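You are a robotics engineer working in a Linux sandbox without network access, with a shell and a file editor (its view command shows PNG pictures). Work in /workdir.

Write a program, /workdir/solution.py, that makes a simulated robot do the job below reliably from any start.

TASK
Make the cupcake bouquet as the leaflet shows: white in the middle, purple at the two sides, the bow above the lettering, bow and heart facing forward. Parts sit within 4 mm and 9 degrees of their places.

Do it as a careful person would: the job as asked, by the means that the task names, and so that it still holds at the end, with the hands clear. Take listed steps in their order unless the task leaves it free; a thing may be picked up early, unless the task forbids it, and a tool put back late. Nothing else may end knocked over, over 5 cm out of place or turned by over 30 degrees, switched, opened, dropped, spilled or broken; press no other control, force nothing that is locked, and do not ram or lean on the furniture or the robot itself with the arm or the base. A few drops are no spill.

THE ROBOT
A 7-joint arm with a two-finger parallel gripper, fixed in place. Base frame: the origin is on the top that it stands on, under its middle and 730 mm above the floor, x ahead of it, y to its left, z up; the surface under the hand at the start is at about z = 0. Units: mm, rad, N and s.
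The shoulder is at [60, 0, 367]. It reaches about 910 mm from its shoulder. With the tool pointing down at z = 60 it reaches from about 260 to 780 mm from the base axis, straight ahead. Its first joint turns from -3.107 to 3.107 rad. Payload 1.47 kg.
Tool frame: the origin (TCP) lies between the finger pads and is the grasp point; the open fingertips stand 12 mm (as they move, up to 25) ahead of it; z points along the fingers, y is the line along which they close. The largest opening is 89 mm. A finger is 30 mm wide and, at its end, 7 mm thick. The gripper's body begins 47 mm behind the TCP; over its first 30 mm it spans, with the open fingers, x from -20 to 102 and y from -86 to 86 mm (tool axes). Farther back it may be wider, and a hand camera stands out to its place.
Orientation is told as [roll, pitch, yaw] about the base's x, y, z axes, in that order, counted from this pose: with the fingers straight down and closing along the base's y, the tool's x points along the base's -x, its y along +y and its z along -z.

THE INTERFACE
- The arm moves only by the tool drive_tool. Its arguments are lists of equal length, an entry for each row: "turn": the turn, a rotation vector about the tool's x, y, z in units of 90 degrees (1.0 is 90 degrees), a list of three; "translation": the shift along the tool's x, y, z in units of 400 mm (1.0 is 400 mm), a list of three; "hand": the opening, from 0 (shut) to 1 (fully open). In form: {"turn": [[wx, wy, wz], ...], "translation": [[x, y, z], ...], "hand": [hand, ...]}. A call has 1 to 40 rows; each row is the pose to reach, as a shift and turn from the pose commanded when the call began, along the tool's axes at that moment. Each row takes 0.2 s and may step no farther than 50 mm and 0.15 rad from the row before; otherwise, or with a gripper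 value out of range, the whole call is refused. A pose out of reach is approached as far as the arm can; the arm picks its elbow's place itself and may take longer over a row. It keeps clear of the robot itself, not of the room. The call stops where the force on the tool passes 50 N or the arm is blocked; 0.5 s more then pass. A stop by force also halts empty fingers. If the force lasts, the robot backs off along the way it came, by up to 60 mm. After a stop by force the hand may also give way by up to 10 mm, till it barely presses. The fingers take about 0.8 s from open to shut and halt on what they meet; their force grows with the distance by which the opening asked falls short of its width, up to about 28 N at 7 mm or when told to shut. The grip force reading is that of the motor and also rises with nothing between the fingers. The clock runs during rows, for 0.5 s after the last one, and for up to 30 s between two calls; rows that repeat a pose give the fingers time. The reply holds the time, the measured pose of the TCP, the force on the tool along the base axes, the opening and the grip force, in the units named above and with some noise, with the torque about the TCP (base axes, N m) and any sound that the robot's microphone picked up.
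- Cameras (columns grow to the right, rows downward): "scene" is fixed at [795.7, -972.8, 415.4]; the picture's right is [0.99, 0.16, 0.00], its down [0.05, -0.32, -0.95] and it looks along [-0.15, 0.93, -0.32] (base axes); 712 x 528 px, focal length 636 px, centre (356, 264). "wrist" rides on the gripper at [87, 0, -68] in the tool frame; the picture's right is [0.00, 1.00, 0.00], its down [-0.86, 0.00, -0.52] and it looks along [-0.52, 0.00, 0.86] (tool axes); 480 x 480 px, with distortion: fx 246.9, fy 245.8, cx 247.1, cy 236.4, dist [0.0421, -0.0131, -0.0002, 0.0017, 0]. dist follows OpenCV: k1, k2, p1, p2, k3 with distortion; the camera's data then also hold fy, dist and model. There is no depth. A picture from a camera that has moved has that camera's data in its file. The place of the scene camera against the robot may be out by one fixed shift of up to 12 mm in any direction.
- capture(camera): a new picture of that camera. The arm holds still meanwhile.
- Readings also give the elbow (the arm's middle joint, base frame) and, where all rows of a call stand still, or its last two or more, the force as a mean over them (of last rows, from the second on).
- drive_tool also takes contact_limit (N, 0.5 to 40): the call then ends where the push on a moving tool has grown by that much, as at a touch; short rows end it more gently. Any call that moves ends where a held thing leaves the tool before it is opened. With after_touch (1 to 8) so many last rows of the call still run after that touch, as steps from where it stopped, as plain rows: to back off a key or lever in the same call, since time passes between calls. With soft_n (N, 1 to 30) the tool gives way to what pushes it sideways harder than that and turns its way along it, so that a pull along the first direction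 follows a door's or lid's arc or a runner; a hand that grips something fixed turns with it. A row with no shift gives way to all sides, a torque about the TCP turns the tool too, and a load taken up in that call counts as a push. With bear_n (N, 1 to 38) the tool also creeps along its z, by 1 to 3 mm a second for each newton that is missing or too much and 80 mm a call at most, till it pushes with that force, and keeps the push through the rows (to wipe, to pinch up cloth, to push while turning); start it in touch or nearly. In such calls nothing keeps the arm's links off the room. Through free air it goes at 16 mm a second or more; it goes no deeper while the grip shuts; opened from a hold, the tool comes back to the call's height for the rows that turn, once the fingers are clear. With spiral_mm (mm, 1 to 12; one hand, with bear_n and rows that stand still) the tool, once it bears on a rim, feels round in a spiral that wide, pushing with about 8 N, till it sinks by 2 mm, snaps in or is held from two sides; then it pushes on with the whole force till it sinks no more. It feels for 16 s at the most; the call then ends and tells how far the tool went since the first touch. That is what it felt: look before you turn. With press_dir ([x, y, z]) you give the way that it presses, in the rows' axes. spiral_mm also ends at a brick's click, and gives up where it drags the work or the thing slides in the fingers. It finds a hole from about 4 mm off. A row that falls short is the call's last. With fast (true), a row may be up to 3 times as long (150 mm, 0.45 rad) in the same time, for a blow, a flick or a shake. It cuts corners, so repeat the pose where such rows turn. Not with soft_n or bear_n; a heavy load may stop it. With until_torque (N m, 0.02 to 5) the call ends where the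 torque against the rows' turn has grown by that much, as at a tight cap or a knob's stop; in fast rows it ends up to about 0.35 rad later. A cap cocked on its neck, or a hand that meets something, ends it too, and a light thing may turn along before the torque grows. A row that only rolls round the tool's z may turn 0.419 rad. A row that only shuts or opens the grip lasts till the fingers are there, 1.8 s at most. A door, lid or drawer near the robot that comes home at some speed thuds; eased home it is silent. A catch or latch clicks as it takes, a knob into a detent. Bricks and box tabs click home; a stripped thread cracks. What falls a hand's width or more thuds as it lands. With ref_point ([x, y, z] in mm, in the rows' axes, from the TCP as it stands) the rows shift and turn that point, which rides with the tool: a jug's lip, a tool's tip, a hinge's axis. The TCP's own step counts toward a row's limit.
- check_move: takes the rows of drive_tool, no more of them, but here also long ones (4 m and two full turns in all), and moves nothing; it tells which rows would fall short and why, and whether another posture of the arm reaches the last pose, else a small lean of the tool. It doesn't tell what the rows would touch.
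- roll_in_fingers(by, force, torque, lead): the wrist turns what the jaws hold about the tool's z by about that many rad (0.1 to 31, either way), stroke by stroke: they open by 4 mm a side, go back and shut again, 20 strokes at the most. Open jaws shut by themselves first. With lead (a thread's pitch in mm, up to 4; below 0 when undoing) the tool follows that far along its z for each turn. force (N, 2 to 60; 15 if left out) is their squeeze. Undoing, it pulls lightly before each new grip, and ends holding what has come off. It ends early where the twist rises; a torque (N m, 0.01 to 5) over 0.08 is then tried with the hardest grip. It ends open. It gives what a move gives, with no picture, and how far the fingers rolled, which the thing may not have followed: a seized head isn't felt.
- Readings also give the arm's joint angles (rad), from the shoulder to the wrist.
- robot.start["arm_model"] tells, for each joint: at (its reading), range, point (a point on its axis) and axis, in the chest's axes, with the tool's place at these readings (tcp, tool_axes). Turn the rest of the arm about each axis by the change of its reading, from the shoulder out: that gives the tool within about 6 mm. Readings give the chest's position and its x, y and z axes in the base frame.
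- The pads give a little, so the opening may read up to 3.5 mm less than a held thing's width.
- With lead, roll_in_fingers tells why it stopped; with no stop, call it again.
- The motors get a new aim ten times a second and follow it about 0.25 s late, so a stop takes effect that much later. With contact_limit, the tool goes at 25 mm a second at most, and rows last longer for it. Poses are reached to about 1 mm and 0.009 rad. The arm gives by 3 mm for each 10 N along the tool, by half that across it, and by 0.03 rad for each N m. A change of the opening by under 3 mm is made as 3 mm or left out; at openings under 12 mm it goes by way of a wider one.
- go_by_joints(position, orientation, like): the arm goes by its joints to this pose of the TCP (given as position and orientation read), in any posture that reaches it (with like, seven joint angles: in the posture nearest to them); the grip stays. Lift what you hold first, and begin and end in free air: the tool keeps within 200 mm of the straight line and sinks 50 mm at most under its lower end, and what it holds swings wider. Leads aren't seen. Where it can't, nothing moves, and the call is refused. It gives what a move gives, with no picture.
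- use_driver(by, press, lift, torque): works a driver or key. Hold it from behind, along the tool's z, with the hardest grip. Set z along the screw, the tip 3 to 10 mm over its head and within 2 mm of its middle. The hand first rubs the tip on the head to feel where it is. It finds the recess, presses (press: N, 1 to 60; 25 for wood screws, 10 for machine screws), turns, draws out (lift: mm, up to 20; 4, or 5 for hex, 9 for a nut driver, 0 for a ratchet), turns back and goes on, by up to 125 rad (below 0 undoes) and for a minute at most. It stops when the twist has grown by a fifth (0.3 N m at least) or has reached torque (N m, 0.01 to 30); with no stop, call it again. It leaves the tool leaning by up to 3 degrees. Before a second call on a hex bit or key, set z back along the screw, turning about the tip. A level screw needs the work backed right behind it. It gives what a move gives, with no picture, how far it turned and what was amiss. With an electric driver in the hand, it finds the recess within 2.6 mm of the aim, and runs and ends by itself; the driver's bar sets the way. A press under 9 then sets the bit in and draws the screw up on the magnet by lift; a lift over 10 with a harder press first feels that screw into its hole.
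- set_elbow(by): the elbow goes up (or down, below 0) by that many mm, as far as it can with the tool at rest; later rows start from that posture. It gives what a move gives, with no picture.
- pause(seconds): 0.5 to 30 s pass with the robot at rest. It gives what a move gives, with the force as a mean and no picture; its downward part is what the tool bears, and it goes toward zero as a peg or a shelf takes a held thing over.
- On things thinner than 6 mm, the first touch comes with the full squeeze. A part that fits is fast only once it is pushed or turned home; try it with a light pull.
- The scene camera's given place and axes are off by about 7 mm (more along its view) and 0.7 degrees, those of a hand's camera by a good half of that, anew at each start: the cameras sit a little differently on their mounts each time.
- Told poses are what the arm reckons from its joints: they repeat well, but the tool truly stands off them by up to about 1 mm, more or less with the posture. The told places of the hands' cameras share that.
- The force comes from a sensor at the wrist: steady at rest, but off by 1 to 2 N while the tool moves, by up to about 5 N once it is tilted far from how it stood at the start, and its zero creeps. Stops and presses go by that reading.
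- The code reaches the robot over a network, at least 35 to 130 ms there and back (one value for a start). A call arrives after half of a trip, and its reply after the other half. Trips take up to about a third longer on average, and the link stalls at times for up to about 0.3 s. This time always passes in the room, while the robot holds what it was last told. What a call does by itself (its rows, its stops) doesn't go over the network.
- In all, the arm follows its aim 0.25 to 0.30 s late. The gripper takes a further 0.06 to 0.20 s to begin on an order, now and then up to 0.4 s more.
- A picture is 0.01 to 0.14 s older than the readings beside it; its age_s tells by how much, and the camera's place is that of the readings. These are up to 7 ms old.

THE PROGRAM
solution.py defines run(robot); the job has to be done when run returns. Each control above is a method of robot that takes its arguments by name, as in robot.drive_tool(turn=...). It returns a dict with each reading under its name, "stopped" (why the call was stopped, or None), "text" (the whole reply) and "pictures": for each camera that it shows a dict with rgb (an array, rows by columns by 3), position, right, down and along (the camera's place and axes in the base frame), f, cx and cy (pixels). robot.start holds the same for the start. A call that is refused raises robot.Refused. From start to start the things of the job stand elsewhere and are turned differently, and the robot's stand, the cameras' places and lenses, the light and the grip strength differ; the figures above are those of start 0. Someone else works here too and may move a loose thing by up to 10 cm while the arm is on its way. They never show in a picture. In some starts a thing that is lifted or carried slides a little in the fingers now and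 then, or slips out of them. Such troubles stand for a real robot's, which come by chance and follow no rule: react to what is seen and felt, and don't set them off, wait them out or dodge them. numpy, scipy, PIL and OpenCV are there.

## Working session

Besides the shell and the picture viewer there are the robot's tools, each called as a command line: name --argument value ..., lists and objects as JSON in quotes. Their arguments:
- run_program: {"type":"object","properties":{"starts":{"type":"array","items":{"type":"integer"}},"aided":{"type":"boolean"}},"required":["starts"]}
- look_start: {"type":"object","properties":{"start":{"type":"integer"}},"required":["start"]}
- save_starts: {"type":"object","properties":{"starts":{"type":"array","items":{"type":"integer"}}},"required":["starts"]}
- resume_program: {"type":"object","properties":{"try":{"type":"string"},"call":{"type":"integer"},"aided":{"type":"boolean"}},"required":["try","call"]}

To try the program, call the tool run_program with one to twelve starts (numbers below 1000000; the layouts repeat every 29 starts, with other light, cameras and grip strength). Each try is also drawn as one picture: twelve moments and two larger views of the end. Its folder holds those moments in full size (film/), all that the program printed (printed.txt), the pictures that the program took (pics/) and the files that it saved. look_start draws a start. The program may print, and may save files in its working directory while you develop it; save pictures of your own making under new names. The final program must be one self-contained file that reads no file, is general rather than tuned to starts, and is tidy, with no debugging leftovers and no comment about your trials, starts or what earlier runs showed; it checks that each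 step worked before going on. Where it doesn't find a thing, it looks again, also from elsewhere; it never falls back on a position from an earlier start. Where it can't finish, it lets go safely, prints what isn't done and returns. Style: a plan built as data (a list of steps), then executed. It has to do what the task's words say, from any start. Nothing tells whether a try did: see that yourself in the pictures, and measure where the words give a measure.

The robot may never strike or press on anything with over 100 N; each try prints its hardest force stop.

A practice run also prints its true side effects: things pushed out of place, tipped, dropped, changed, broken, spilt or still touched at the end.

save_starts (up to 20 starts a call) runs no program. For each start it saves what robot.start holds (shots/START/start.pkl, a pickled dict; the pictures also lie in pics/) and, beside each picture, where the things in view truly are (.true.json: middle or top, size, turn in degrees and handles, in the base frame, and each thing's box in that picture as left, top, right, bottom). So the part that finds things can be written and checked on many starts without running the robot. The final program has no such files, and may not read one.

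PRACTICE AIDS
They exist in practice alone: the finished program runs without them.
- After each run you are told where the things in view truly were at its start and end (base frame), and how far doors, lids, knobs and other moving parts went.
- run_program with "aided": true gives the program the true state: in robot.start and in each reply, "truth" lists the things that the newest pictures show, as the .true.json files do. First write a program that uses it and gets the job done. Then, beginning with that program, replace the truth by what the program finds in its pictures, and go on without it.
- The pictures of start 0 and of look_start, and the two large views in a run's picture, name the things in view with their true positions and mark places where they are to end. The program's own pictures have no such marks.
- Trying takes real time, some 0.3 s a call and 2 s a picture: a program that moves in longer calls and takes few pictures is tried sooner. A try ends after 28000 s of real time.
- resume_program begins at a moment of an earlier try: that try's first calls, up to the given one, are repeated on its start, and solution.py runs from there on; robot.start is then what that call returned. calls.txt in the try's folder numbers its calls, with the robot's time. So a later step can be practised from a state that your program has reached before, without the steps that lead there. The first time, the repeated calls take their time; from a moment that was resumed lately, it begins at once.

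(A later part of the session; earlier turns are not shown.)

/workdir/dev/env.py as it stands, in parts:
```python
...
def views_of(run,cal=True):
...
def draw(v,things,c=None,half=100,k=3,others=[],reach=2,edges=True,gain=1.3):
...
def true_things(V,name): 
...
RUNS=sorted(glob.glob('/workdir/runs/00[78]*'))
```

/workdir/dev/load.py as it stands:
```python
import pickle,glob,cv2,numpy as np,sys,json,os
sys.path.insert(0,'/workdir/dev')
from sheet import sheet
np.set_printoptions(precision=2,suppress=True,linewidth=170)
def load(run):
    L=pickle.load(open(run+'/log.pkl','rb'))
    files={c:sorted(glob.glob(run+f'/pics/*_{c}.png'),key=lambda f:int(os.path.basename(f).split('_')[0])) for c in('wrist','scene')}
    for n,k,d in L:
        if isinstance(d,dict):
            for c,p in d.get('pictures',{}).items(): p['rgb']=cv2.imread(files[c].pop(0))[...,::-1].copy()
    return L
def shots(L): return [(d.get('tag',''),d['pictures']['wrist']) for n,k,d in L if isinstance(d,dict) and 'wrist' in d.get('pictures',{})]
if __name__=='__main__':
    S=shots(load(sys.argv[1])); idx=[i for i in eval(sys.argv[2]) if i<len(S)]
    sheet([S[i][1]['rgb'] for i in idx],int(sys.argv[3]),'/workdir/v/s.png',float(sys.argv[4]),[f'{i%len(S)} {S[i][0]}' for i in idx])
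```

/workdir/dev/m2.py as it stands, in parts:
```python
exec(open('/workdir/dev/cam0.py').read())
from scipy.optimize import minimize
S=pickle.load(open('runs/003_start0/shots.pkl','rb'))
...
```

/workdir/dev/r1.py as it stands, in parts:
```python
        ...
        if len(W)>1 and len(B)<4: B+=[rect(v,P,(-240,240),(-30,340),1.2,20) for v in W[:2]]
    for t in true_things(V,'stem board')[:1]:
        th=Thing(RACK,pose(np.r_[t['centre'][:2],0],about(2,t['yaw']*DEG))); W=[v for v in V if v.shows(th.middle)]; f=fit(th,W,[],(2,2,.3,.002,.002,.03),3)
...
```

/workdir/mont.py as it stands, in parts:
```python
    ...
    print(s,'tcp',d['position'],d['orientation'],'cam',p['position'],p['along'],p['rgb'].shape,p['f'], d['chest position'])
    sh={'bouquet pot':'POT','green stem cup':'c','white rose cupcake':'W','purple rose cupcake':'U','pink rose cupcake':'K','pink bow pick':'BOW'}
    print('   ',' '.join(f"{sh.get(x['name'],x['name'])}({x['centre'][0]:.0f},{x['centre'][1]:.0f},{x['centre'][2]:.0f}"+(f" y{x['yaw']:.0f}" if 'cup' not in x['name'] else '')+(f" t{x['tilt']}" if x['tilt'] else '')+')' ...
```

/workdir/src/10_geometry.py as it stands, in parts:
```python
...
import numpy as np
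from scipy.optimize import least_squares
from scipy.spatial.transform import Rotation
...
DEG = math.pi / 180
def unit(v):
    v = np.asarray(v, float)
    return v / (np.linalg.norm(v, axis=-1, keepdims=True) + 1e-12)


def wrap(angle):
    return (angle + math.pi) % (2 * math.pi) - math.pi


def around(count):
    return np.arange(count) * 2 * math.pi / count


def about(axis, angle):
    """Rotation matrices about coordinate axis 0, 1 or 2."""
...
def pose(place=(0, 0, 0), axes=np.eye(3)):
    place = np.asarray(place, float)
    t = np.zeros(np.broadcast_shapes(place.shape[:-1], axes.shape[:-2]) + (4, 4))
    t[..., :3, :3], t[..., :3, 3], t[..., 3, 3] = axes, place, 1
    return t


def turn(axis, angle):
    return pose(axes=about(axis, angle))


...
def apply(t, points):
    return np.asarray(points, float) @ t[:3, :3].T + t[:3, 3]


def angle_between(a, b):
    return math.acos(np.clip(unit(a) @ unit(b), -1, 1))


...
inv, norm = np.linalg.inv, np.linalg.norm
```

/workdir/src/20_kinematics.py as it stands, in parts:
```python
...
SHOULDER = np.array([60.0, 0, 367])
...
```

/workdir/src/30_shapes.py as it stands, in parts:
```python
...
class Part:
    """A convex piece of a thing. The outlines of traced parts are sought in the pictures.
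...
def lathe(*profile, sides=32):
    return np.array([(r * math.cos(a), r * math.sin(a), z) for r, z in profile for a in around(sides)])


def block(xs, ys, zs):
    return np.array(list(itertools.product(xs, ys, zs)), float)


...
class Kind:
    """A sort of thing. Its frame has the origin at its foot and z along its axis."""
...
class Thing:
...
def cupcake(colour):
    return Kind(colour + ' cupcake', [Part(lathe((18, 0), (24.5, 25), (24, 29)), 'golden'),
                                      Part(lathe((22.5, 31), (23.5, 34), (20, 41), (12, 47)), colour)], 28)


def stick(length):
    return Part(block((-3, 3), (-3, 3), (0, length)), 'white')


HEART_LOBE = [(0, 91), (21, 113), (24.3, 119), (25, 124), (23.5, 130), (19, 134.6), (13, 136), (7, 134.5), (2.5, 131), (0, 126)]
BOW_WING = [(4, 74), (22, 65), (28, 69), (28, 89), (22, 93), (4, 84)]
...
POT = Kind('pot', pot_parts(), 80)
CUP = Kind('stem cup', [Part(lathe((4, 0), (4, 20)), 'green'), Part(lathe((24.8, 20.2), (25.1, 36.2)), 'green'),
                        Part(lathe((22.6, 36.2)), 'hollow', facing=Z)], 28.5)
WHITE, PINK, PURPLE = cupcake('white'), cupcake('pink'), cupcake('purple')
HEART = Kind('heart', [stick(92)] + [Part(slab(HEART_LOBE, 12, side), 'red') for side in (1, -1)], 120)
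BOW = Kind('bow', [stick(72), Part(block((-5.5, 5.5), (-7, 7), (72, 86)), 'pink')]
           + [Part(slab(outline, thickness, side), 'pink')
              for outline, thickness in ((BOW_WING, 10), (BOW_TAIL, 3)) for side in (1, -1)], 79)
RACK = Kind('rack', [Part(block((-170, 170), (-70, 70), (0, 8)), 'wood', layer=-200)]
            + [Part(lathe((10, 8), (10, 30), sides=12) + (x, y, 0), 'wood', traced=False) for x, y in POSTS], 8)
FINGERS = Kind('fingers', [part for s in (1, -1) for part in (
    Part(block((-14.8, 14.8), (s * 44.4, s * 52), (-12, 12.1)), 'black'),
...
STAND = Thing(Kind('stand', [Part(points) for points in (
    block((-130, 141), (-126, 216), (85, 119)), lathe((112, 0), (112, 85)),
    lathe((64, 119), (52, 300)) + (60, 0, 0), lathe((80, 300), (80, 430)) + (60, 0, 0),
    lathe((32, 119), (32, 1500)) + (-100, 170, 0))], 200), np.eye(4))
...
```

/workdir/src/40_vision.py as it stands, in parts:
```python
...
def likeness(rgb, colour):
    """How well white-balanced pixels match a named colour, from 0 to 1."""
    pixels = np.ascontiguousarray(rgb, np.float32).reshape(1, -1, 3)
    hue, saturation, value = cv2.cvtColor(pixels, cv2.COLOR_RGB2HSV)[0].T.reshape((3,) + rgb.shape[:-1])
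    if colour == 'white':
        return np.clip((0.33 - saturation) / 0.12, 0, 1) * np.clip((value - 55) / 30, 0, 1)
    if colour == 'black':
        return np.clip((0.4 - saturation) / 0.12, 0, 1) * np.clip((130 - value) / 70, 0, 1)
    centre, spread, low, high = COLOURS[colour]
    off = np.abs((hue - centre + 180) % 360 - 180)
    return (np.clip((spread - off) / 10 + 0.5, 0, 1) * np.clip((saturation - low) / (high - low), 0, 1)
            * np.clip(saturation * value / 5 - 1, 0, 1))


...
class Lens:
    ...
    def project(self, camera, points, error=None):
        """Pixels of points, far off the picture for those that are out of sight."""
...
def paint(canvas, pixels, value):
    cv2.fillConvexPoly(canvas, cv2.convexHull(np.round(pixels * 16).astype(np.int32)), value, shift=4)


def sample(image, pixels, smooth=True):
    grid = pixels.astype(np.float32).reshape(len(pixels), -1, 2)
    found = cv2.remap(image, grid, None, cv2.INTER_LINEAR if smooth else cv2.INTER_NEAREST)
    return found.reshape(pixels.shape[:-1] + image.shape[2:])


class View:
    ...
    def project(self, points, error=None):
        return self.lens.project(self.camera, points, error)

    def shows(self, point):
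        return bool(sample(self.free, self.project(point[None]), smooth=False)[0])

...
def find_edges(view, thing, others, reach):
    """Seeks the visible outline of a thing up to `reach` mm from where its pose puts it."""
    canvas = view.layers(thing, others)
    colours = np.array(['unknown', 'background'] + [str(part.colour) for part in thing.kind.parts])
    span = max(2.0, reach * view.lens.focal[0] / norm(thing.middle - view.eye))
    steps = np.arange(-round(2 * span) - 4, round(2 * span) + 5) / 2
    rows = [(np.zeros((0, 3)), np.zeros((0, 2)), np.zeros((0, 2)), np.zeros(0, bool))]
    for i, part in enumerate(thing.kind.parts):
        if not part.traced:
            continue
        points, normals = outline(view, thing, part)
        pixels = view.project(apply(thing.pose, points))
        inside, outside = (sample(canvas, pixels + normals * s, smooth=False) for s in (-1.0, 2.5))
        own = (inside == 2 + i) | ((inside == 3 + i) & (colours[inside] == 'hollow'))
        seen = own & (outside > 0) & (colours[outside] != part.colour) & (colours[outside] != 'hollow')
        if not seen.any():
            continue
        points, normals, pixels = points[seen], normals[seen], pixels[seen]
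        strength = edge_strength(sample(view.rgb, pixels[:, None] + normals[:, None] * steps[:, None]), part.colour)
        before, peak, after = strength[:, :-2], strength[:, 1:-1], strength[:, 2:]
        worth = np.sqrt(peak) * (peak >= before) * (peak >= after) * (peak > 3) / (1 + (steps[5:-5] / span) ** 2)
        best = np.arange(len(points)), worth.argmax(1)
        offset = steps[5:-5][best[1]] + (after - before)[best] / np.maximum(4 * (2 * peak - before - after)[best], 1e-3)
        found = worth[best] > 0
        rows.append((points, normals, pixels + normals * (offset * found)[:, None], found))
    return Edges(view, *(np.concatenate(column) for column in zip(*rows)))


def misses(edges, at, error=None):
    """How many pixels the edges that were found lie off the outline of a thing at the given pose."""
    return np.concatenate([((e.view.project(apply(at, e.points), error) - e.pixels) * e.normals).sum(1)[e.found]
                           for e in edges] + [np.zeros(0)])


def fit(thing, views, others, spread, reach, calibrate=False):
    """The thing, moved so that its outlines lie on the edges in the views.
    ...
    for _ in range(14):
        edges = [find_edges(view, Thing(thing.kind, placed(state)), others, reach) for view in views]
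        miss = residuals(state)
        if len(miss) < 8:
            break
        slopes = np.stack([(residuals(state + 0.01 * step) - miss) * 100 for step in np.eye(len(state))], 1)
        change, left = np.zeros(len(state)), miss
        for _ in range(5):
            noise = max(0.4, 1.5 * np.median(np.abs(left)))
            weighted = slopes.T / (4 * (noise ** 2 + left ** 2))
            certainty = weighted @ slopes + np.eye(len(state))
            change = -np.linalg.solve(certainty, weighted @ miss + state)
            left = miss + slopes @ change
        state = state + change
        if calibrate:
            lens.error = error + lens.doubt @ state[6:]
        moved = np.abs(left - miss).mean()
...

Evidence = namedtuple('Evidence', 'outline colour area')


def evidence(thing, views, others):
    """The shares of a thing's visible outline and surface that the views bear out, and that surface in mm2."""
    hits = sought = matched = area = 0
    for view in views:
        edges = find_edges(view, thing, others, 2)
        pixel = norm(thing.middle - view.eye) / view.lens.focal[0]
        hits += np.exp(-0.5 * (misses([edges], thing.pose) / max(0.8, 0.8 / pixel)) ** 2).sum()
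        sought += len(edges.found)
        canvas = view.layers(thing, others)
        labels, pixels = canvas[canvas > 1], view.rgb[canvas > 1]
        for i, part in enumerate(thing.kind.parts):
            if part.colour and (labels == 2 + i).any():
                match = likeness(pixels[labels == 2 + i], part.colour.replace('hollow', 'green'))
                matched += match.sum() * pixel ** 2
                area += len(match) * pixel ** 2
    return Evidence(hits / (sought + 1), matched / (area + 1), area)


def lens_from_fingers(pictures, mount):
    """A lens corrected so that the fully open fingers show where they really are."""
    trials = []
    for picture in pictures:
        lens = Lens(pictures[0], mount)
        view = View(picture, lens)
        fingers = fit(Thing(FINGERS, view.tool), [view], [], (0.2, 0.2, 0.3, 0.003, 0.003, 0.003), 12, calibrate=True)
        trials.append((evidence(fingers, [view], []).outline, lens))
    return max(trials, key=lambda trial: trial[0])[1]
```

View /workdir/v/s.png

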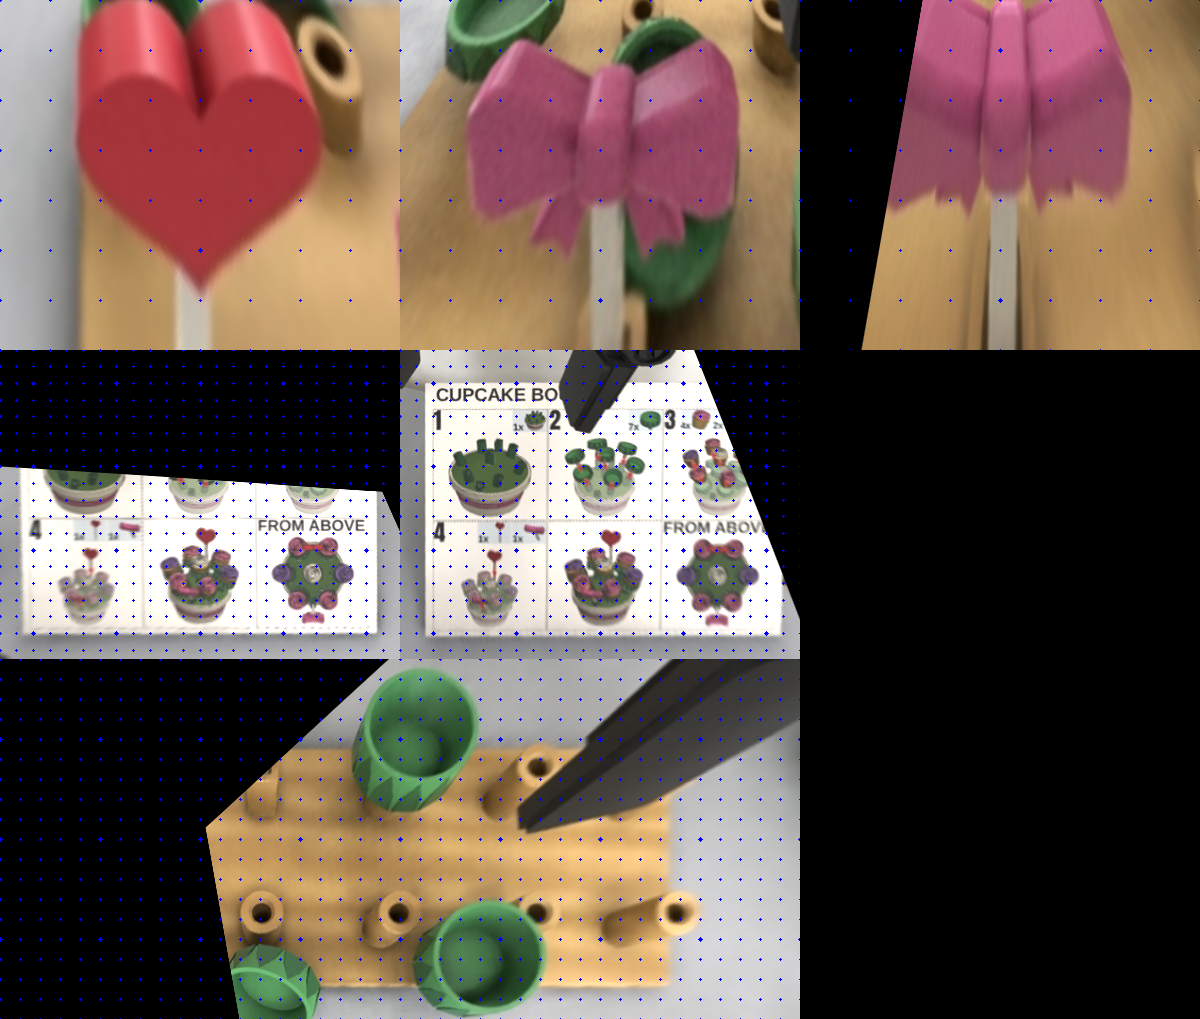

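```bash
cd /workdir && python3 - <<'E'
s=open('src/30_shapes.py').read()
s=s.replace("lathe((18, 0), (24.5, 25), (24, 29))","lathe((17.5, 0), (24.4, 27), (23.4, 30))").replace("lathe((22.5, 31), (23.5, 34), (20, 41), (12, 47))","lathe((23.2, 32.4), (23.6, 34.2), (21.6, 40), (12, 46))")
a=s.index("HEART_LOBE ="); b=s.index("POSTS =")
s=s[:a]+'''HEART_LOBE = [(0, 90.5), (20.5, 112), (24.3, 119), (24.8, 124), (23, 130), (18, 134.6), (12, 136), (6, 134), (0, 127)]
BOW_WING = [(4, 72), (22, 65.5), (26.5, 69), (27.5, 87), (22, 93), (4, 84)]
BOW_TAIL = [(4, 72), (7, 57), (15, 60), (10, 70)]
'''+s[b:]
s=s.replace('''def stick(''','''def leaflet_parts():
    """The leaning sheet, its darker drawings and the prop behind it."""
    sheet = apply(SHEET, block((-212, 212), (0, 304), (-2, 0)))
    parts = [Part(np.r_[sheet, block((-212, 212), [97], [0])], layer=-200), Part(sheet, 'white', layer=-130)]
    return parts + [Part(apply(SHEET, lathe((1, 0)) * (47, 42, 1) + (x, y, 0)), 'ink') for x, y in DRAWINGS]


def stick(''')
s=s.replace("POSTS =","SHEET = pose((0, -96, 0), about(0, 59 * DEG))\nDRAWINGS = [(-132, 185), (5, 190), (3, 57), (138, 72)]\nPOSTS =")
s=s.replace("FINGERS = Kind(","LEAFLET = Kind('leaflet', leaflet_parts(), 130)\nFINGERS = Kind(")
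open('src/30_shapes.py','w').write(s)
s=open('src/40_vision.py').read()
s=s.replace('''    pixels = np.ascontiguousarray(rgb''','''    if colour == 'ink':
        return 1 - likeness(rgb * 0.6, 'white')
    pixels = np.ascontiguousarray(rgb''')
s=s.replace('''Evidence = namedtuple('Evidence', 'outline colour area')
''','''class Evidence(namedtuple('Evidence', 'outline colour area')):
    @property
    def score(self):
        return self.outline * self.colour
''')
open('src/40_vision.py','w').write(s)
E
cat > src/50_search.py <<'E'


# ---------------------------------------------------------------- finding things on the table

CELL = 5.0
GRID = np.stack(np.meshgrid(np.arange(-500, 1060, CELL), np.arange(-1060, 860, CELL)), -1)

Mark = namedtuple('Mark', 'colour place blur weight')


def spot(colour, height, size):
    return [Mark(colour, (0, 0, height), size, 1), Mark(colour, (0, 0, height), 3 * size, -1)]


PATTERNS = {  # the patches of colour by which each kind shows up from above
    POT: [spot('olive', 80, 35), spot('leaf', 100, 45)],
    LEAFLET: [[Mark('leaf', apply(SHEET, (x + side, y, 0)), 14, weight * (-0.5 if side else 1))
               for (x, y), weight in zip(DRAWINGS, (0.6, 0.5, 0.5, 0.5)) for side in (-68, 0, 68)]],
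    RACK: [[Mark('wood', (x, y, 8), 20, 0.17 if abs(y) < 70 else -0.12)
            for x in (-125, 0, 125) for y in (-105, -35, 35, 105)]
           + [Mark('wood', (x, 0, 8), 20, -0.2) for x in (-205, 205)]],
    HEART: [spot('red', 128, 9), spot('red', 10, 12)],
    BOW: [spot('pink', 88, 9), spot('pink', 10, 12)],
    PINK: [spot('pink', 40, 12), spot('pink', 20, 12)],
    PURPLE: [spot('purple', 40, 12), spot('purple', 20, 12)],
    WHITE: [spot('golden', 22, 18), spot('white', 45, 12)],
    CUP: [spot('green', 34, 12), spot('green', 18, 12)]}

RESTS = {  # the ways a part may stand or lie, the usual ones first: tilt in degrees, height of its middle
    CUP: [(0, 33), (45, 27), (90, 27), (135, 25), (180, 9)],
    HEART: [(0, 128), (90, 8)],
    BOW: [(0, 87), (90, 8)],
    **{kind: [(0, 30), (104, 24), (150, 21)] for kind in (WHITE, PINK, PURPLE)}}

LOOSE = np.array([8, 8, 8, 0.25, 0.25, 0.25])
FLAT = np.array([15, 15, 0.5, 0.002, 0.002, 0.2])
SURE, LIKELY = 0.55, 0.35  # scores of evidence


def consensus(views, masks, colour, height):
    """For each cell of the grid, the share of the views that show the colour at this height."""
    coarse = cv2.resize(GRID, None, fx=0.25, fy=0.25, interpolation=cv2.INTER_AREA)
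    points = np.dstack([coarse, np.full(coarse.shape[:2], height)])
    total, count = np.zeros((2,) + GRID.shape[:2], np.float32)
    for view, mask in zip(views, masks):
        pixels = cv2.resize(view.project(points), GRID.shape[1::-1])
        seen = sample(mask, pixels, smooth=False) > 0
        if seen.any():
            total[seen] += likeness(sample(view.rgb, pixels)[seen], colour)
            count += seen
    return total / np.maximum(count, 2)


def unexplained(view, things):
    mask = view.free.copy()
    for thing in things:
        if unit(thing.middle - view.eye) @ view.camera[:3, 2] > 0.3:
            for part in thing.kind.parts:
                paint(mask, view.project(apply(thing.pose, part.points)), 0)
    return cv2.erode(mask, np.ones((5, 5)))


def candidates(kind, views, known, count):
    """Poses on the table where the views hint at a thing of this kind, the strongest first."""
    hints = []
    for marks in PATTERNS[kind]:
        colour = marks[0].colour
        masks = [unexplained(view, [t for t in known if t.kind is not RACK or colour == 'golden']) for view in views]
        layers = {z: consensus(views, masks, colour, z) for z in {round(mark.place[2]) for mark in marks}}
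        maps = [cv2.GaussianBlur(layers[round(m.place[2])], (0, 0), m.blur / CELL) * m.weight for m in marks]
        best, yaws = np.zeros((2,) + GRID.shape[:2], np.float32)
        for yaw in around(72 if len(marks) > 2 else 1):
            score = sum(np.roll(layer, -np.round(about(2, yaw) @ mark.place / CELL).astype(int)[:2], (1, 0))
                        for layer, mark in zip(maps, marks))
            yaws[score > best] = yaw
            best = np.maximum(best, score)
        peaks = (best == cv2.dilate(best, np.ones((7, 7)))) & (best > 0.03) & (norm(GRID - SHOULDER[:2], axis=2) < 1000)
        ranked = np.argsort(-best[peaks])[:count]
        hints += [(rank, pose(np.r_[GRID[peaks][i], 0], about(2, yaws[peaks][i]))) for rank, i in enumerate(ranked)]
    return [at for _, at in hints]


def best_fit(starts, views, others, spread, reach):
    fits = [fit(start, views, others, spread, reach) for start in starts]
    return max(((thing, evidence(thing, views, others).score) for thing in fits), key=lambda pair: pair[1])


def settle(kind, place, views, others):
    """The way a part stands or lies near a place that suits the views best, with its score."""
    best = None, 0
    for tilt, height in RESTS[kind]:
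        middle = np.r_[place[:2], height]
        seeing = sorted((view for view in views if view.shows(middle)), key=lambda view: norm(view.eye - middle))[:5]
        yaws = around(8) if tilt % 180 else around(8)[:4 if kind in (HEART, BOW) else 1]
        starts = [Thing(kind, pose(middle, about(2, yaw) @ about(0, tilt * DEG)) @ pose(-kind.middle)) for yaw in yaws]
        colours = [evidence(start, seeing, others).colour for start in starts]
        if len(seeing) > 1 and max(colours) > 0.35:
            starts = [starts[i] for i in np.argsort(colours)[-4:]]
            best = max(best, best_fit(starts, seeing, others, LOOSE, 10), key=lambda pair: pair[1])
        if best[1] > SURE:
            break
    return best


def orient_pot(pot, views, others):
    """Fits a pot of unknown yaw. Its round sockets repeat every 60 degrees, so all six turns are compared."""
    pot, _ = best_fit([Thing(pot.kind, pot.pose @ turn(2, yaw)) for yaw in around(24)[:4]], views, others, FLAT, 12)
    turned = [Thing(pot.kind, pot.pose @ turn(2, yaw)) for yaw in around(6)]
    return best_fit([max(turned, key=lambda thing: evidence(thing, views, others).score)], views, others, FLAT, 4)


def find_fixture(kind, views, known, shape=None):
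    """The pot, the rack or the leaflet, or None."""
    best = None, 0.15
    for at in candidates(kind, views, known, 3):
        start = Thing(shape or kind, at)
        seeing = [view for view in views if view.shows(start.middle)]
        if seeing:
            found = orient_pot(start, seeing, known) if kind is POT else best_fit([start], seeing, known, FLAT, 15)
            best = max(best, found, key=lambda pair: pair[1])
        if best[1] > SURE:
            break
    return best[0]


def find_parts(kind, count, views, known):
    """Up to `count` loose parts of a kind."""
    sure, likely = [], []
    for at in candidates(kind, views, known, count + 5) if count else ():
        if len(sure) < count and all(norm((at[:3, 3] - thing.middle)[:2]) > 25 for thing in sure):
            thing, score = settle(kind, at[:3, 3], views, known + sure)
            if score > LIKELY and all(norm(thing.middle - other.middle) > 25 for other in sure):
                sure.append(thing) if score > SURE else likely.append((score, thing))
    for _, thing in sorted(likely, key=lambda pair: -pair[0]):
        if len(sure) < count and all(norm(thing.middle - other.middle) > 25 for other in sure):
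            sure.append(thing)
    return sure
E
cat > dev/t1.py <<'E'
from env import *
NAMES={'stem cup':CUP,'white rose':WHITE,'pink rose':PINK,'purple rose':PURPLE,'heart':HEART,'bow':BOW,'stem board':RACK,'leaflet':LEAFLET,'pot':POT}
def centre_of(th): return apply(th.pose,{CUP:(0,0,18.5),HEART:(0,0,68),BOW:(0,0,46.5),POT:(0,-3.25,59),RACK:(0,0,15),LEAFLET:(0,0,133)}.get(th.kind,(0,0,24)))
ims=[]
for r in RUNS[int(sys.argv[1])::int(sys.argv[2])]:
    lens,V=views_of(r); S=[v for v in V if v.tag=='survey']; known=[STAND]; t0=time.time(); print(r); tm=[]
    for k in (POT,LEAFLET,RACK):
        f=find_fixture(k,S,known); tm.append(time.time()-t0)
        if f: known.append(f)
        else: print('  MISSING',k.name)
    for k,n in ((HEART,1),(PURPLE,2),(PINK,4),(BOW,1),(CUP,7),(WHITE,1)):
        f=find_parts(k,n,S,known); known+=f; tm.append(time.time()-t0)
        if len(f)<n: print('  MISSING',k.name,n-len(f))
    out=[]
    for th in known[1:]:
        name=[n for n,k in NAMES.items() if k is th.kind][0]; T=true_things(V[:11],name); e=evidence(th,[v for v in S if v.shows(th.middle)],[o for o in known if o is not th]); tilt=angle_between(th.axis,Z)/DEG
        s=f'{name[:4]} {e.outline:.2f}/{e.colour:.2f}'.replace('0.','.')
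        if T:
            t=min(T,key=lambda t:norm(t['centre']-centre_of(th))); d=norm(t['centre']-centre_of(th))
            if d>2.5 or abs(tilt-t['tilt'])>4: s+=f' [d{d:.0f} t{tilt:.0f}/{t["tilt"]}]'
            if th.kind in(POT,BOW,HEART,RACK,LEAFLET):
                dy=wrap((math.atan2(th.pose[1,0],th.pose[0,0])-t['yaw']*DEG)*(1 if th.kind in(POT,LEAFLET) else 2))/DEG
                if abs(dy)>4: s+=f' [yaw {dy:.0f}]'
        out.append(s)
    print('  ',', '.join(out),np.diff([0]+tm).round(1))
    v=max(S,key=lambda v:sum(v.shows(t.middle)*(1+5*(t.kind is LEAFLET)) for t in known)); ims.append(draw(v,known[1:],half=240,k=1.1,edges=False,gain=1)[:420])
sheet(ims,3,f'v/s{sys.argv[1]}.png')
E
(python3 dev/t1.py 0 2 > v/o0.txt 2>&1 & python3 dev/t1.py 1 2 > v/o1.txt 2>&1; wait); cat v/o0.txt v/o1.txt
```

```text
/workdir/runs/007_start11
  MISSING bow 1
  MISSING stem cup 1
   pot .93/.85, leaf .28/.89, stem .75/.87, hear .62/.72, purp .80/.69 [d3 t11/9], purp .79/.71, pink .75/.80 [d1 t7/0], pink .81/.78 [d3 t2/0], pink .75/.76, pink .79/.77 [d3 t1/0], stem .78/.84 [d3 t5/0], stem .72/.83 [d3 t5/0], stem .71/.81 [d4 t49/45], stem .76/.81 [d4 t7/0], stem .74/.69, stem .56/.82 [d17 t145/0], whit .80/.86 [ 0.7  0.6  0.5  6.1  0.2  1.   3.5 14.2  0.5]
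/workdir/runs/008_start0
  MISSING leaflet
  MISSING purple cupcake 1
  MISSING white cupcake 1
   pot .93/.88, stem .71/.89, hear .77/.70, purp .70/.80, pink .81/.80, pink .78/.84, pink .80/.81, pink .84/.78, bow .64/.72, stem .81/.92 [d3 t4/0], stem .76/.78 [d3 t7/0], stem .69/.83, stem .75/.76 [d3 t7/0], stem .71/.76 [d3 t6/0], stem .43/.68 [d11 t126/0], stem .49/.72 [d16 t141/0] [ 1.2  0.6  0.4  2.1  0.6  0.2  2.4 12.7  3. ]
/workdir/runs/008_start13
  MISSING heart 1
  MISSING white cupcake 1
   pot .93/.90, leaf .33/.89, stem .49/.88, purp .74/.76 [d1 t6/0], purp .80/.76, pink .79/.77, pink .77/.77, pink .80/.80, pink .78/.80, bow .63/.67, stem .83/.92 [d2 t4/0], stem .82/.92 [d2 t5/0], stem .82/.90 [d3 t7/0], stem .78/.86, stem .68/.83 [d15 t156/45], stem .60/.77 [d2 t5/0], stem .60/.72 [d2 t4/0] [ 0.8  0.5  0.2  4.8  0.2  0.3  1.7 11.6  4.4]
/workdir/runs/008_start18
  MISSING leaflet
  MISSING heart 1
  MISSING stem cup 1
  MISSING white cupcake 1
   pot .92/.91, stem .72/.83, purp .75/.74, purp .81/.74, pink .80/.79, pink .76/.78, pink .75/.80, pink .78/.80, bow .67/.71 [d3 t1/0], stem .80/.94, stem .63/.82 [d4 t18/15], stem .58/.84 [d18 t147/0], stem .62/.78 [d3 t6/0], stem .53/.80 [d19 t147/0], stem .56/.73 [d3 t5/0] [ 0.8  0.6  0.3  6.   0.2  0.3  3.2 17.   2.7]
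/workdir/runs/008_start20
  MISSING leaflet
  MISSING heart 1
  MISSING white cupcake 1
   pot .92/.93, stem .53/.86, purp .74/.74, purp .71/.74 [d1 t5/0], pink .78/.77, pink .77/.78, pink .79/.79, pink .70/.79, bow .64/.74, stem .79/.88 [d4 t5/0], stem .78/.92 [d3 t5/0], stem .82/.92 [d2 t5/0], stem .61/.80 [d2 t5/0], stem .57/.76 [d5 t4/0], stem .58/.74 [d5 t8/0], stem .57/.74 [d4 t7/0] [ 0.7  0.5  0.3  3.3  1.1  1.   4.4 10.5  2.7]
/workdir/runs/008_start4
  MISSING leaflet
  MISSING heart 1
  MISSING stem cup 2
   pot .93/.90, stem .80/.90, purp .81/.75, purp .77/.74, pink .75/.79, pink .79/.77, pink .81/.79, pink .79/.77, bow .68/.71 [d4 t1/0], stem .81/.94 [d3 t4/0], stem .79/.92 [d3 t3/0], stem .80/.82 [d3 t6/0], stem .60/.76 [d3 t5/0], stem .64/.72, whit .84/.87 [ 0.7  0.4  0.2  4.1  0.2  0.3  4.6 12.2  1.5]
/workdir/runs/007_start28
   pot .90/.87, leaf .32/.90, stem .51/.84, hear .68/.72, purp .76/.76, purp .78/.75, pink .81/.77, pink .74/.76, pink .78/.75, pink .72/.77, bow .61/.76, stem .69/.81 [d3 t9/0], stem .74/.81 [d3 t9/0], stem .56/.78 [d17 t144/0], stem .53/.81 [d17 t144/0], stem .56/.76 [d3 t5/0], stem .43/.72 [d16 t137/0], stem .52/.73 [d10 t131/0], whit .78/.86 [ 0.9  0.4  0.5  3.2  0.3  0.3  2.4 20.6  1.4]
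/workdir/runs/008_start10
  MISSING leaflet
  MISSING heart 1
  MISSING bow 1
   pot .88/.88, stem .53/.77, purp .79/.77, purp .72/.74, pink .76/.79 [d2 t6/0], pink .73/.80, pink .68/.78, pink .67/.75, stem .78/.89, stem .81/.93 [d3 t2/0], stem .63/.79 [d3 t5/0], stem .59/.75 [d1 t5/0], stem .60/.72 [d4 t5/0], stem .52/.80 [d16 t143/0], stem .53/.71 [d6 t6/0], whit .73/.86 [ 0.7  0.5  0.4  3.7  1.6  2.9  3.6 15.9  4.3]
/workdir/runs/008_start16
  MISSING white cupcake 1
   pot .92/.89, leaf .36/.91, stem .67/.92, hear .62/.70, purp .80/.76, purp .74/.74 [d1 t6/0], pink .74/.80, pink .77/.78, pink .81/.79, pink .76/.77 [d1 t4/0], bow .63/.69 [d4 t2/0] [yaw 5], stem .76/.88 [d2 t4/0], stem .78/.90, stem .72/.76, stem .67/.73, stem .68/.77 [d20 t120/60], stem .60/.78 [d3 t5/0], stem .55/.83 [d17 t139/0] [ 0.7  0.4  0.4  5.7  0.5  0.4  1.2 14.8  2.3]
/workdir/runs/008_start2
  MISSING heart 1
  MISSING white cupcake 1
   pot .64/.86, leaf .25/.89, stem .59/.88, purp .53/.70 [d2 t6/0], purp .58/.69 [d2 t6/0], pink .61/.76 [d4 t6/0], pink .54/.73, pink .55/.74 [d3 t4/0], pink .55/.74, bow .61/.71 [d4 t1/0], stem .63/.91 [d4 t2/0], stem .63/.91 [d2 t5/0], stem .52/.85 [d4 t6/0], stem .53/.88 [d13 t111/0], stem .62/.71 [d3 t63/61], stem .54/.81 [d16 t142/0], stem .43/.83 [d11 t33/0] [ 0.8  0.4  0.2  5.1  1.4  3.2  2.  15.2  2.3]
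/workdir/runs/008_start25
  MISSING leaflet
  MISSING white cupcake 1
   pot .92/.90, stem .77/.91, hear .81/.73, purp .73/.76, purp .79/.78, pink .75/.85, pink .79/.85, pink .78/.87, pink .77/.80, bow .70/.69, stem .81/.91, stem .81/.82 [d2 t4/0], stem .80/.80 [d3 t6/0], stem .77/.75 [d2 t5/0], stem .57/.78 [d18 t150/0], stem .64/.78 [d16 t149/0], stem .64/.77 [d17 t148/0] [ 0.7  0.9  0.4  0.3  0.6  0.3  2.7 12.7  3.1]
/workdir/runs/008_start8
  MISSING leaflet
   pot .94/.89, stem .80/.90, hear .79/.72, purp .79/.73, purp .72/.76, pink .81/.79, pink .82/.82 [d0 t4/0], pink .79/.76, pink .78/.76, bow .67/.81 [d3 t0/0], stem .78/.87 [d2 t8/0], stem .82/.83 [d2 t9/0], stem .59/.85 [d21 t153/0], stem .61/.82 [d18 t146/0], stem .61/.78 [d3 t3/0], stem .52/.85 [d13 t115/0], stem .55/.67 [d5 t11/0], whit .81/.84 [d0 t4/0] [ 1.   0.7  0.5  0.2  1.2  0.3  5.  20.9  1.5]
```

View /workdir/v/s0.png

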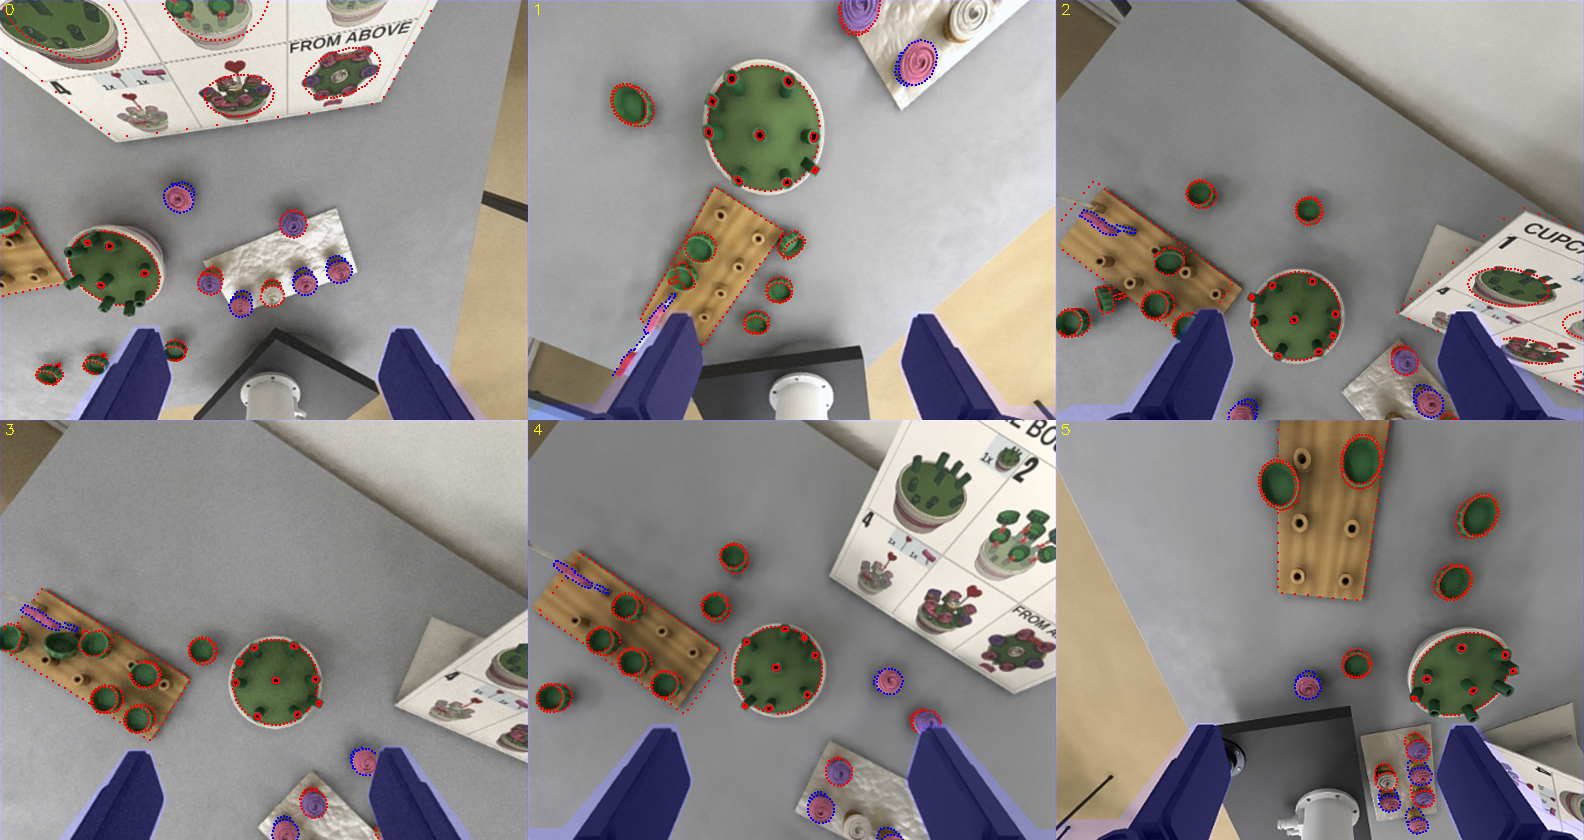

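```bash
cd /workdir && python3 - <<'E'
s=open('src/30_shapes.py').read()
a=s.index("def leaflet_parts"); b=s.index("def stick(")
s=s[:a]+s[b:]
s=s.replace("DRAWINGS = [(-132, 185), (5, 190), (3, 57), (138, 72)]\n","")
s=s.replace("LEAFLET = Kind('leaflet', leaflet_parts(), 130)","""LEAFLET = Kind('leaflet', [Part(np.r_[apply(SHEET, block((-218, 218), (-4, 310), (0, 6))),
                                      block((-218, 218), [102], [0])], layer=-40)], 130)""")
open('src/30_shapes.py','w').write(s)
s=open('src/40_vision.py').read()
s=s.replace('''    if colour == 'ink':
        return 1 - likeness(rgb * 0.6, 'white')
''','')
s=s.replace('''        seen = own & (outside > 0) & (colours[outside] != part.colour) & (colours[outside] != 'hollow')
''','''        seen = own & (outside > 0) & (colours[outside] != part.colour) & (colours[outside] != 'hollow')
        if part.colour == 'hollow':
            seen &= outside > 1  # a rim thinner than this is not resolved
''')
s=s.replace("noise = max(0.4, 1.5 * np.median(np.abs(left)))","noise = max(0.4, 0.15 * reach, 1.5 * np.median(np.abs(left)))")
s=s.replace('''        labels, pixels = canvas[canvas > 1], view.rgb[canvas > 1]
''','''        inner = cv2.erode(canvas, np.ones((3, 3))) > 1
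        labels, pixels = canvas[inner], view.rgb[inner]
''')
open('src/40_vision.py','w').write(s)
s=open('src/50_search.py').read()
a=s.index("Mark = namedtuple"); b=s.index("RESTS =")
s=s[:a]+'''DRAWINGS = [(-132, 187, 1), (5, 192, 0.7), (138, 190, 0.6), (-134, 48, 0.35), (3, 57, 1), (138, 72, 1)]  # x, y, darkness
Pattern = namedtuple('Pattern', 'colour size places')
PATTERNS = {  # the patches of colour by which each kind shows up from above
    POT: [Pattern('leaf', 150, [(0, 0, 85)])],
    LEAFLET: [Pattern('leaf', 70, [apply(SHEET, (x, y, 0)) for x, y, darkness in DRAWINGS if darkness > 0.65])],
    RACK: [Pattern('wood', 110, [(x, y, 8) for x in (-135, -45, 45, 135) for y in (-35, 35)])],
    HEART: [Pattern('red', 35, [(0, 0, z)]) for z in (128, 10)],
    BOW: [Pattern('pink', 35, [(0, 0, z)]) for z in (88, 10)],
    PINK: [Pattern('pink', 50, [(0, 0, 36)])],
    PURPLE: [Pattern('purple', 50, [(0, 0, 36)])],
    WHITE: [Pattern('golden', 60, [(0, 0, 12)]), Pattern('white', 50, [(0, 0, 42)])],
    CUP: [Pattern('green', 50, [(0, 0, 28)])]}

'''+s[b:]
a=s.index("def candidates("); b=s.index("def best_fit")
s=s[:a]+'''def candidates(kind, views, known, count):
    """Poses on the table where the views hint at a thing of this kind, the strongest first."""
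    for colour, size, places in PATTERNS[kind]:
        masks = [unexplained(view, [t for t in known if t.kind is not RACK or colour == 'golden']) for view in views]
        disc = cv2.getStructuringElement(cv2.MORPH_ELLIPSE, (2 * round(size / CELL) + 1,) * 2)
        patches = {}
        for z in {round(place[2], -1) for place in places}:
            smooth = cv2.GaussianBlur(consensus(views, masks, colour, z), (0, 0), size / CELL / 4)
            patches[z] = cv2.morphologyEx(smooth, cv2.MORPH_TOPHAT, disc)
        best, yaws = np.zeros((2,) + GRID.shape[:2], np.float32)
        for yaw in around(72 if len(places) > 1 else 1):
            shifts = -np.round(np.array(places) @ about(2, yaw).T / CELL).astype(int)
            score = np.mean([np.roll(patches[round(p[2], -1)], s[:2], (1, 0)) for p, s in zip(places, shifts)], 0)
            yaws[score > best] = yaw
            best = np.maximum(best, score)
        peaks = (best == cv2.dilate(best, np.ones((7, 7)))) & (best > 0.02) & (norm(GRID - SHOULDER[:2], axis=2) < 1000)
        for i in np.argsort(-best[peaks])[:count]:
            yield pose(np.r_[GRID[peaks][i], 0], about(2, yaws[peaks][i]))


'''+s[b:]
a=s.index("def settle("); b=s.index("def orient_pot")
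s=s[:a]+'''def lowest(thing):
    return min(apply(thing.pose, part.points)[:, 2].min() for part in thing.kind.parts)


def settle(kind, place, views, others):
    """The way a part stands or lies near a place that suits the views best, with its score."""
    best = None, 0
    for rank, (tilt, height) in enumerate(RESTS[kind]):
        middle = np.r_[place[:2], height]
        seeing = sorted((view for view in views if view.shows(middle)), key=lambda view: norm(view.eye - middle))[:4]
        yaws = around(8) if tilt % 180 else around(8)[:4 if kind in (HEART, BOW) else 1]
        starts = [Thing(kind, pose(middle, about(2, yaw) @ about(0, tilt * DEG)) @ pose(-kind.middle)) for yaw in yaws]
        colours = [coverage(start, seeing, others)[0] for start in starts]
        if max(colours) > 0.35:
            thing, score = best_fit([starts[i] for i in np.argsort(colours)[-4:]], seeing, others, LOOSE, 10)
            if -6 < lowest(thing) < 30 and score - 0.03 * rank > best[1]:
                best = thing, score - 0.03 * rank
        if best[1] > SURE:
            break
    return best


'''+s[b:]
s=s.replace('''def find_fixture(kind, views, known, shape=None):
    """The pot, the rack or the leaflet, or None."""''','''def leaflet_misfit(at, views):
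    """How the darkness over the sheet differs from that of its drawings: from 0 for a match to 1 for none."""
    x, y = np.meshgrid(np.arange(-200, 201, 8.0), np.arange(8, 260, 8.0))
    drawn = sum(darkness * (np.hypot((x - cx) / 45, (y - cy) / 40) < 1) for cx, cy, darkness in DRAWINGS)
    points = apply(at @ SHEET, np.dstack([x, y, 0 * x]))
    agreement, weight = 0, 0.3
    for view in views:
        pixels = view.project(points)
        seen = sample(view.free, pixels, smooth=False) > 0
        if seen.mean() > 0.3 and unit(view.eye - points.mean((0, 1))) @ (at @ SHEET)[:3, 2] > 0.2:
            share = seen.mean() - 0.3
            agreement += share * np.corrcoef(drawn[seen], -sample(view.rgb, pixels).min(2)[seen] + 1e-3 * x[seen])[0, 1]
            weight += share
    return 1 - agreement / weight


def find_leaflet(views, known):
    def placed(at, x):
        return at @ pose((x[0], x[1], 0), about(2, x[2] / 200))

    best = None, 0.65
    for at in candidates(LEAFLET, views, known, 6):
        result = minimize(lambda x: leaflet_misfit(placed(at, x), views), np.zeros(3), method='Nelder-Mead',
                          options=dict(initial_simplex=np.r_[np.eye(3) * 25, np.zeros((1, 3))] - 6, xatol=1, fatol=0.01))
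        if result.fun < best[1]:
            best = Thing(LEAFLET, placed(at, result.x)), result.fun
    return best[0]


def find_fixture(kind, views, known, shape=None):
    """The pot or the rack, or None."""''').replace("best_fit([start], seeing, known, FLAT, 15)","best_fit([start], seeing, known, FLAT, 40)").replace("best = None, 0.15","best = None, LIKELY").replace("SURE, LIKELY = 0.55, 0.35","SURE, LIKELY = 0.65, 0.35")
open('src/50_search.py','w').write(s)
s=open('src/40_vision.py').read()
a=s.index("class Evidence"); b=s.index("def lens_from_fingers")
s=s[:a]+'''def coverage(thing, views, others):
    """The share of a thing's visible surface that has the right colours in the views, and that surface in mm2."""
    matched = area = 0
    for view in views:
        pixel = (norm(thing.middle - view.eye) / view.lens.focal[0]) ** 2
        canvas = view.layers(thing, others)
        inner = np.flatnonzero(cv2.erode(canvas, np.ones((3, 3))) > 1)
        labels, pixels = canvas.ravel()[inner], view.rgb.reshape(-1, 3)[inner]
        for label in np.unique(labels):
            colour = thing.kind.parts[label - 2].colour
            if colour:
                match = likeness(pixels[labels == label], colour.replace('hollow', 'green'))
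                matched, area = matched + match.sum() * pixel, area + len(match) * pixel
    return matched / (area + 10), area


def support(thing, views, others):
    """The share of a thing's visible outline that lies on edges in the views."""
    hits = sought = 0
    for view in views:
        edges = find_edges(view, thing, others, 2)
        tolerance = 0.8 * max(1, view.lens.focal[0] / norm(thing.middle - view.eye))
        hits += np.exp(-0.5 * (misses([edges], thing.pose) / tolerance) ** 2).sum()
        sought += len(edges.found)
    return hits / (sought + 3)


def evidence(thing, views, others):
    """From 0 to 1, how well the views bear out that the thing is there."""
    return support(thing, views, others) * coverage(thing, views, others)[0]


'''+s[b:].replace(".outline, lens",", lens").replace("evidence(fingers","support(fingers")
open('src/40_vision.py','w').write(s)
s=open('src/50_search.py').read().replace(").score",")"); open('src/50_search.py','w').write(s)
s=open('src/10_geometry.py').read().replace("import least_squares","import minimize"); open('src/10_geometry.py','w').write(s)
s=open('dev/t1.py').read()
a=s.index("    for k in (POT,LEAFLET"); b=s.index("    out=[]")
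s=s[:a]+'''    if r.endswith('start2'): lens.error=views_of(r,False)[0].error; P=find_fixture(POT,S,known); fit(P,S,[],FLAT,8,True)
    for k,n in ((POT,1),(LEAFLET,1),(CUP,7),(PURPLE,2),(PINK,4),(HEART,1),(BOW,1),(RACK,1),(WHITE,1)):
        f=[find_leaflet(S,known)] if k is LEAFLET else [find_fixture(k,S,known)] if k in (POT,RACK) else find_parts(k,n,S,known)
        f=[x for x in f if x]; known+=f; tm.append(time.time()-t0)
        if len(f)<n: print('  MISSING',k.name,n-len(f))
'''+s[b:]
s=s.replace("e=evidence(th,[v for v in S if v.shows(th.middle)],[o for o in known if o is not th])","a=(th,[v for v in S if v.shows(th.middle)],[o for o in known if o is not th]); e=leaflet_misfit(th.pose,S) if th.kind is LEAFLET else evidence(*a)").replace("{e.outline:.2f}/{e.colour:.2f}","{e:.2f}/{len(a[1])}").replace("d>2.5 or abs(tilt-t['tilt'])>4","d>4 or abs(tilt-t['tilt'])>8")
open('dev/t1.py','w').write(s)
E
(python3 dev/t1.py 0 2 > v/o0.txt 2>&1 & python3 dev/t1.py 1 2 > v/o1.txt 2>&1; wait); cat v/o0.txt v/o1.txt
```

```text
/workdir/runs/007_start11
   pot .80/5, leaf .40/2, stem .72/8, stem .65/6, stem .68/8 [d4 t8/0], stem .62/2, stem .57/6, stem .48/5 [d5 t1/0], stem .46/5, purp .65/4, purp .65/6, pink .64/6, pink .69/8, pink .62/7, pink .69/5, hear .56/2, bow .58/2, stem .74/5, whit .72/7 [0.7 0.5 3.8 0.2 0.5 0.9 2.7 0.3 0.2]
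/workdir/runs/008_start0
  MISSING leaflet 1
  MISSING white cupcake 1
   pot .82/7, stem .76/4, stem .67/6, stem .65/7, stem .64/6, stem .59/6, stem .40/7 [d4 t11/0], stem .42/5 [d4 t8/0], purp .59/4, purp .55/1, pink .71/2, pink .67/2, pink .70/4, pink .71/2, hear .65/5, bow .59/6, stem .67/7 [1.  0.7 4.3 0.3 0.2 1.6 2.2 0.4 1.6]
/workdir/runs/008_start13
   pot .85/5, leaf .37/3, stem .79/2, stem .78/3, stem .79/3, stem .70/4, stem .58/5, stem .63/4 [d15 t155/45], stem .51/7, purp .68/6, purp .60/6, pink .63/5, pink .69/6, pink .68/6, pink .69/6, hear .75/1, bow .57/2, stem .64/4, whit .75/6 [0.8 0.6 4.3 0.2 0.7 0.2 0.9 0.3 0.2]
/workdir/runs/008_start18
  MISSING leaflet 1
   pot .85/5, stem .79/4, stem .56/6, stem .56/4, stem .48/5, stem .53/2 [d15 t139/0], stem .44/2 [d2 t37/0], stem .40/2, purp .67/5, purp .63/6, pink .67/7, pink .67/6, pink .68/7, pink .68/7, hear .72/1, bow .60/2, stem .65/3, whit .77/7 [0.9 0.7 5.8 0.3 0.2 0.2 3.5 0.3 0.2]
/workdir/runs/008_start20
   pot .86/4, leaf .44/2, stem .77/2, stem .77/2, stem .80/2, stem .61/4, stem .48/3 [d4 t5/0], stem .46/2, stem .45/2 [d5 t5/0], purp .59/6, purp .58/6, pink .66/6, pink .68/5, pink .64/7, pink .60/5, hear .66/1, bow .56/2, stem .72/2, whit .68/6 [0.7 0.6 3.6 0.2 0.7 0.2 1.  0.2 0.2]
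/workdir/runs/008_start4
  MISSING leaflet 1
   pot .85/5, stem .78/4, stem .74/6 [d5 t6/0], stem .71/6, stem .76/1 [d18 t167/0], stem .63/1, stem .57/5, stem .49/5, purp .69/7, purp .66/6, pink .67/5, pink .69/7, pink .67/7, pink .65/5, hear .59/1, bow .57/2 [d4 t1/0], stem .80/5, whit .77/5 [0.7 0.6 3.6 0.2 0.8 0.6 4.8 0.3 1.6]
/workdir/runs/007_start28
   pot .80/8, leaf .40/1, stem .67/7, stem .63/5, stem .49/5, stem .39/7 [d5 t5/0], stem .41/6 [d3 t9/0], stem .45/5 [d4 t7/0], stem .47/3 [d7 t3/0], purp .64/6, purp .64/6, pink .65/7, pink .68/7, pink .64/7, pink .62/7, hear .61/2, bow .57/2, stem .74/5, whit .71/7 [1.  0.6 6.2 0.2 1.2 1.1 2.1 0.3 0.3]
/workdir/runs/008_start10
  MISSING leaflet 1
   pot .79/5, stem .77/3, stem .79/4, stem .61/4, stem .53/5, stem .53/2 [d5 t4/0], stem .47/2, stem .47/2 [d6 t5/0], purp .67/5, purp .60/6, pink .63/6, pink .63/5, pink .54/7, pink .52/7 [d6 t2/0], hear .54/1, bow .56/1, stem .79/2, whit .66/6 [0.7 0.6 5.8 0.4 1.  0.7 2.3 0.2 0.2]
/workdir/runs/008_start16
   pot .83/5, leaf .40/1, stem .76/8, stem .72/6, stem .70/6, stem .65/2, stem .58/7, stem .55/4, stem .49/5, purp .66/6, purp .63/5, pink .63/5, pink .65/7, pink .67/6, pink .70/6, hear .51/2, bow .53/2 [d4 t1/0], stem .65/5, whit .74/7 [0.8 0.7 4.7 0.2 0.8 1.1 0.8 0.3 0.2]
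/workdir/runs/008_start2
   pot .83/6, leaf .39/2, stem .79/2, stem .79/2, stem .58/7 [d5 t6/0], stem .61/4 [d4 t5/0], stem .62/2, stem .51/2, stem .43/3 [d6 t5/0], purp .65/6, purp .63/7, pink .68/7, pink .67/6, pink .65/5, pink .64/6, hear .70/1, bow .58/2, stem .59/2, whit .73/7 [3.3 0.6 3.7 0.3 0.8 0.2 1.1 0.3 0.2]
/workdir/runs/008_start25
  MISSING leaflet 1
  MISSING white cupcake 1
   pot .84/4, stem .71/6 [d4 t6/0], stem .75/6, stem .72/7, stem .67/7, stem .55/7, stem .47/4 [d5 t7/0], stem .48/5 [d6 t6/0], purp .66/2, purp .54/2, pink .71/4, pink .68/4, pink .71/4, pink .63/2, hear .73/4, bow .61/6, stem .74/5 [0.7 0.7 3.8 0.2 0.9 0.4 3.3 0.3 1.6]
/workdir/runs/008_start8
  MISSING leaflet 1
   pot .85/7, stem .78/7 [d2 t8/0], stem .76/5, stem .57/6, stem .48/6 [d4 t8/0], stem .52/4, stem .48/4, stem .43/5, purp .63/7, purp .55/6, pink .72/4, pink .65/6, pink .66/5, pink .65/6, hear .71/2, bow .62/4, stem .78/6, whit .72/7 [1.  0.7 6.1 0.4 1.2 0.3 4.4 0.4 0.2]
```

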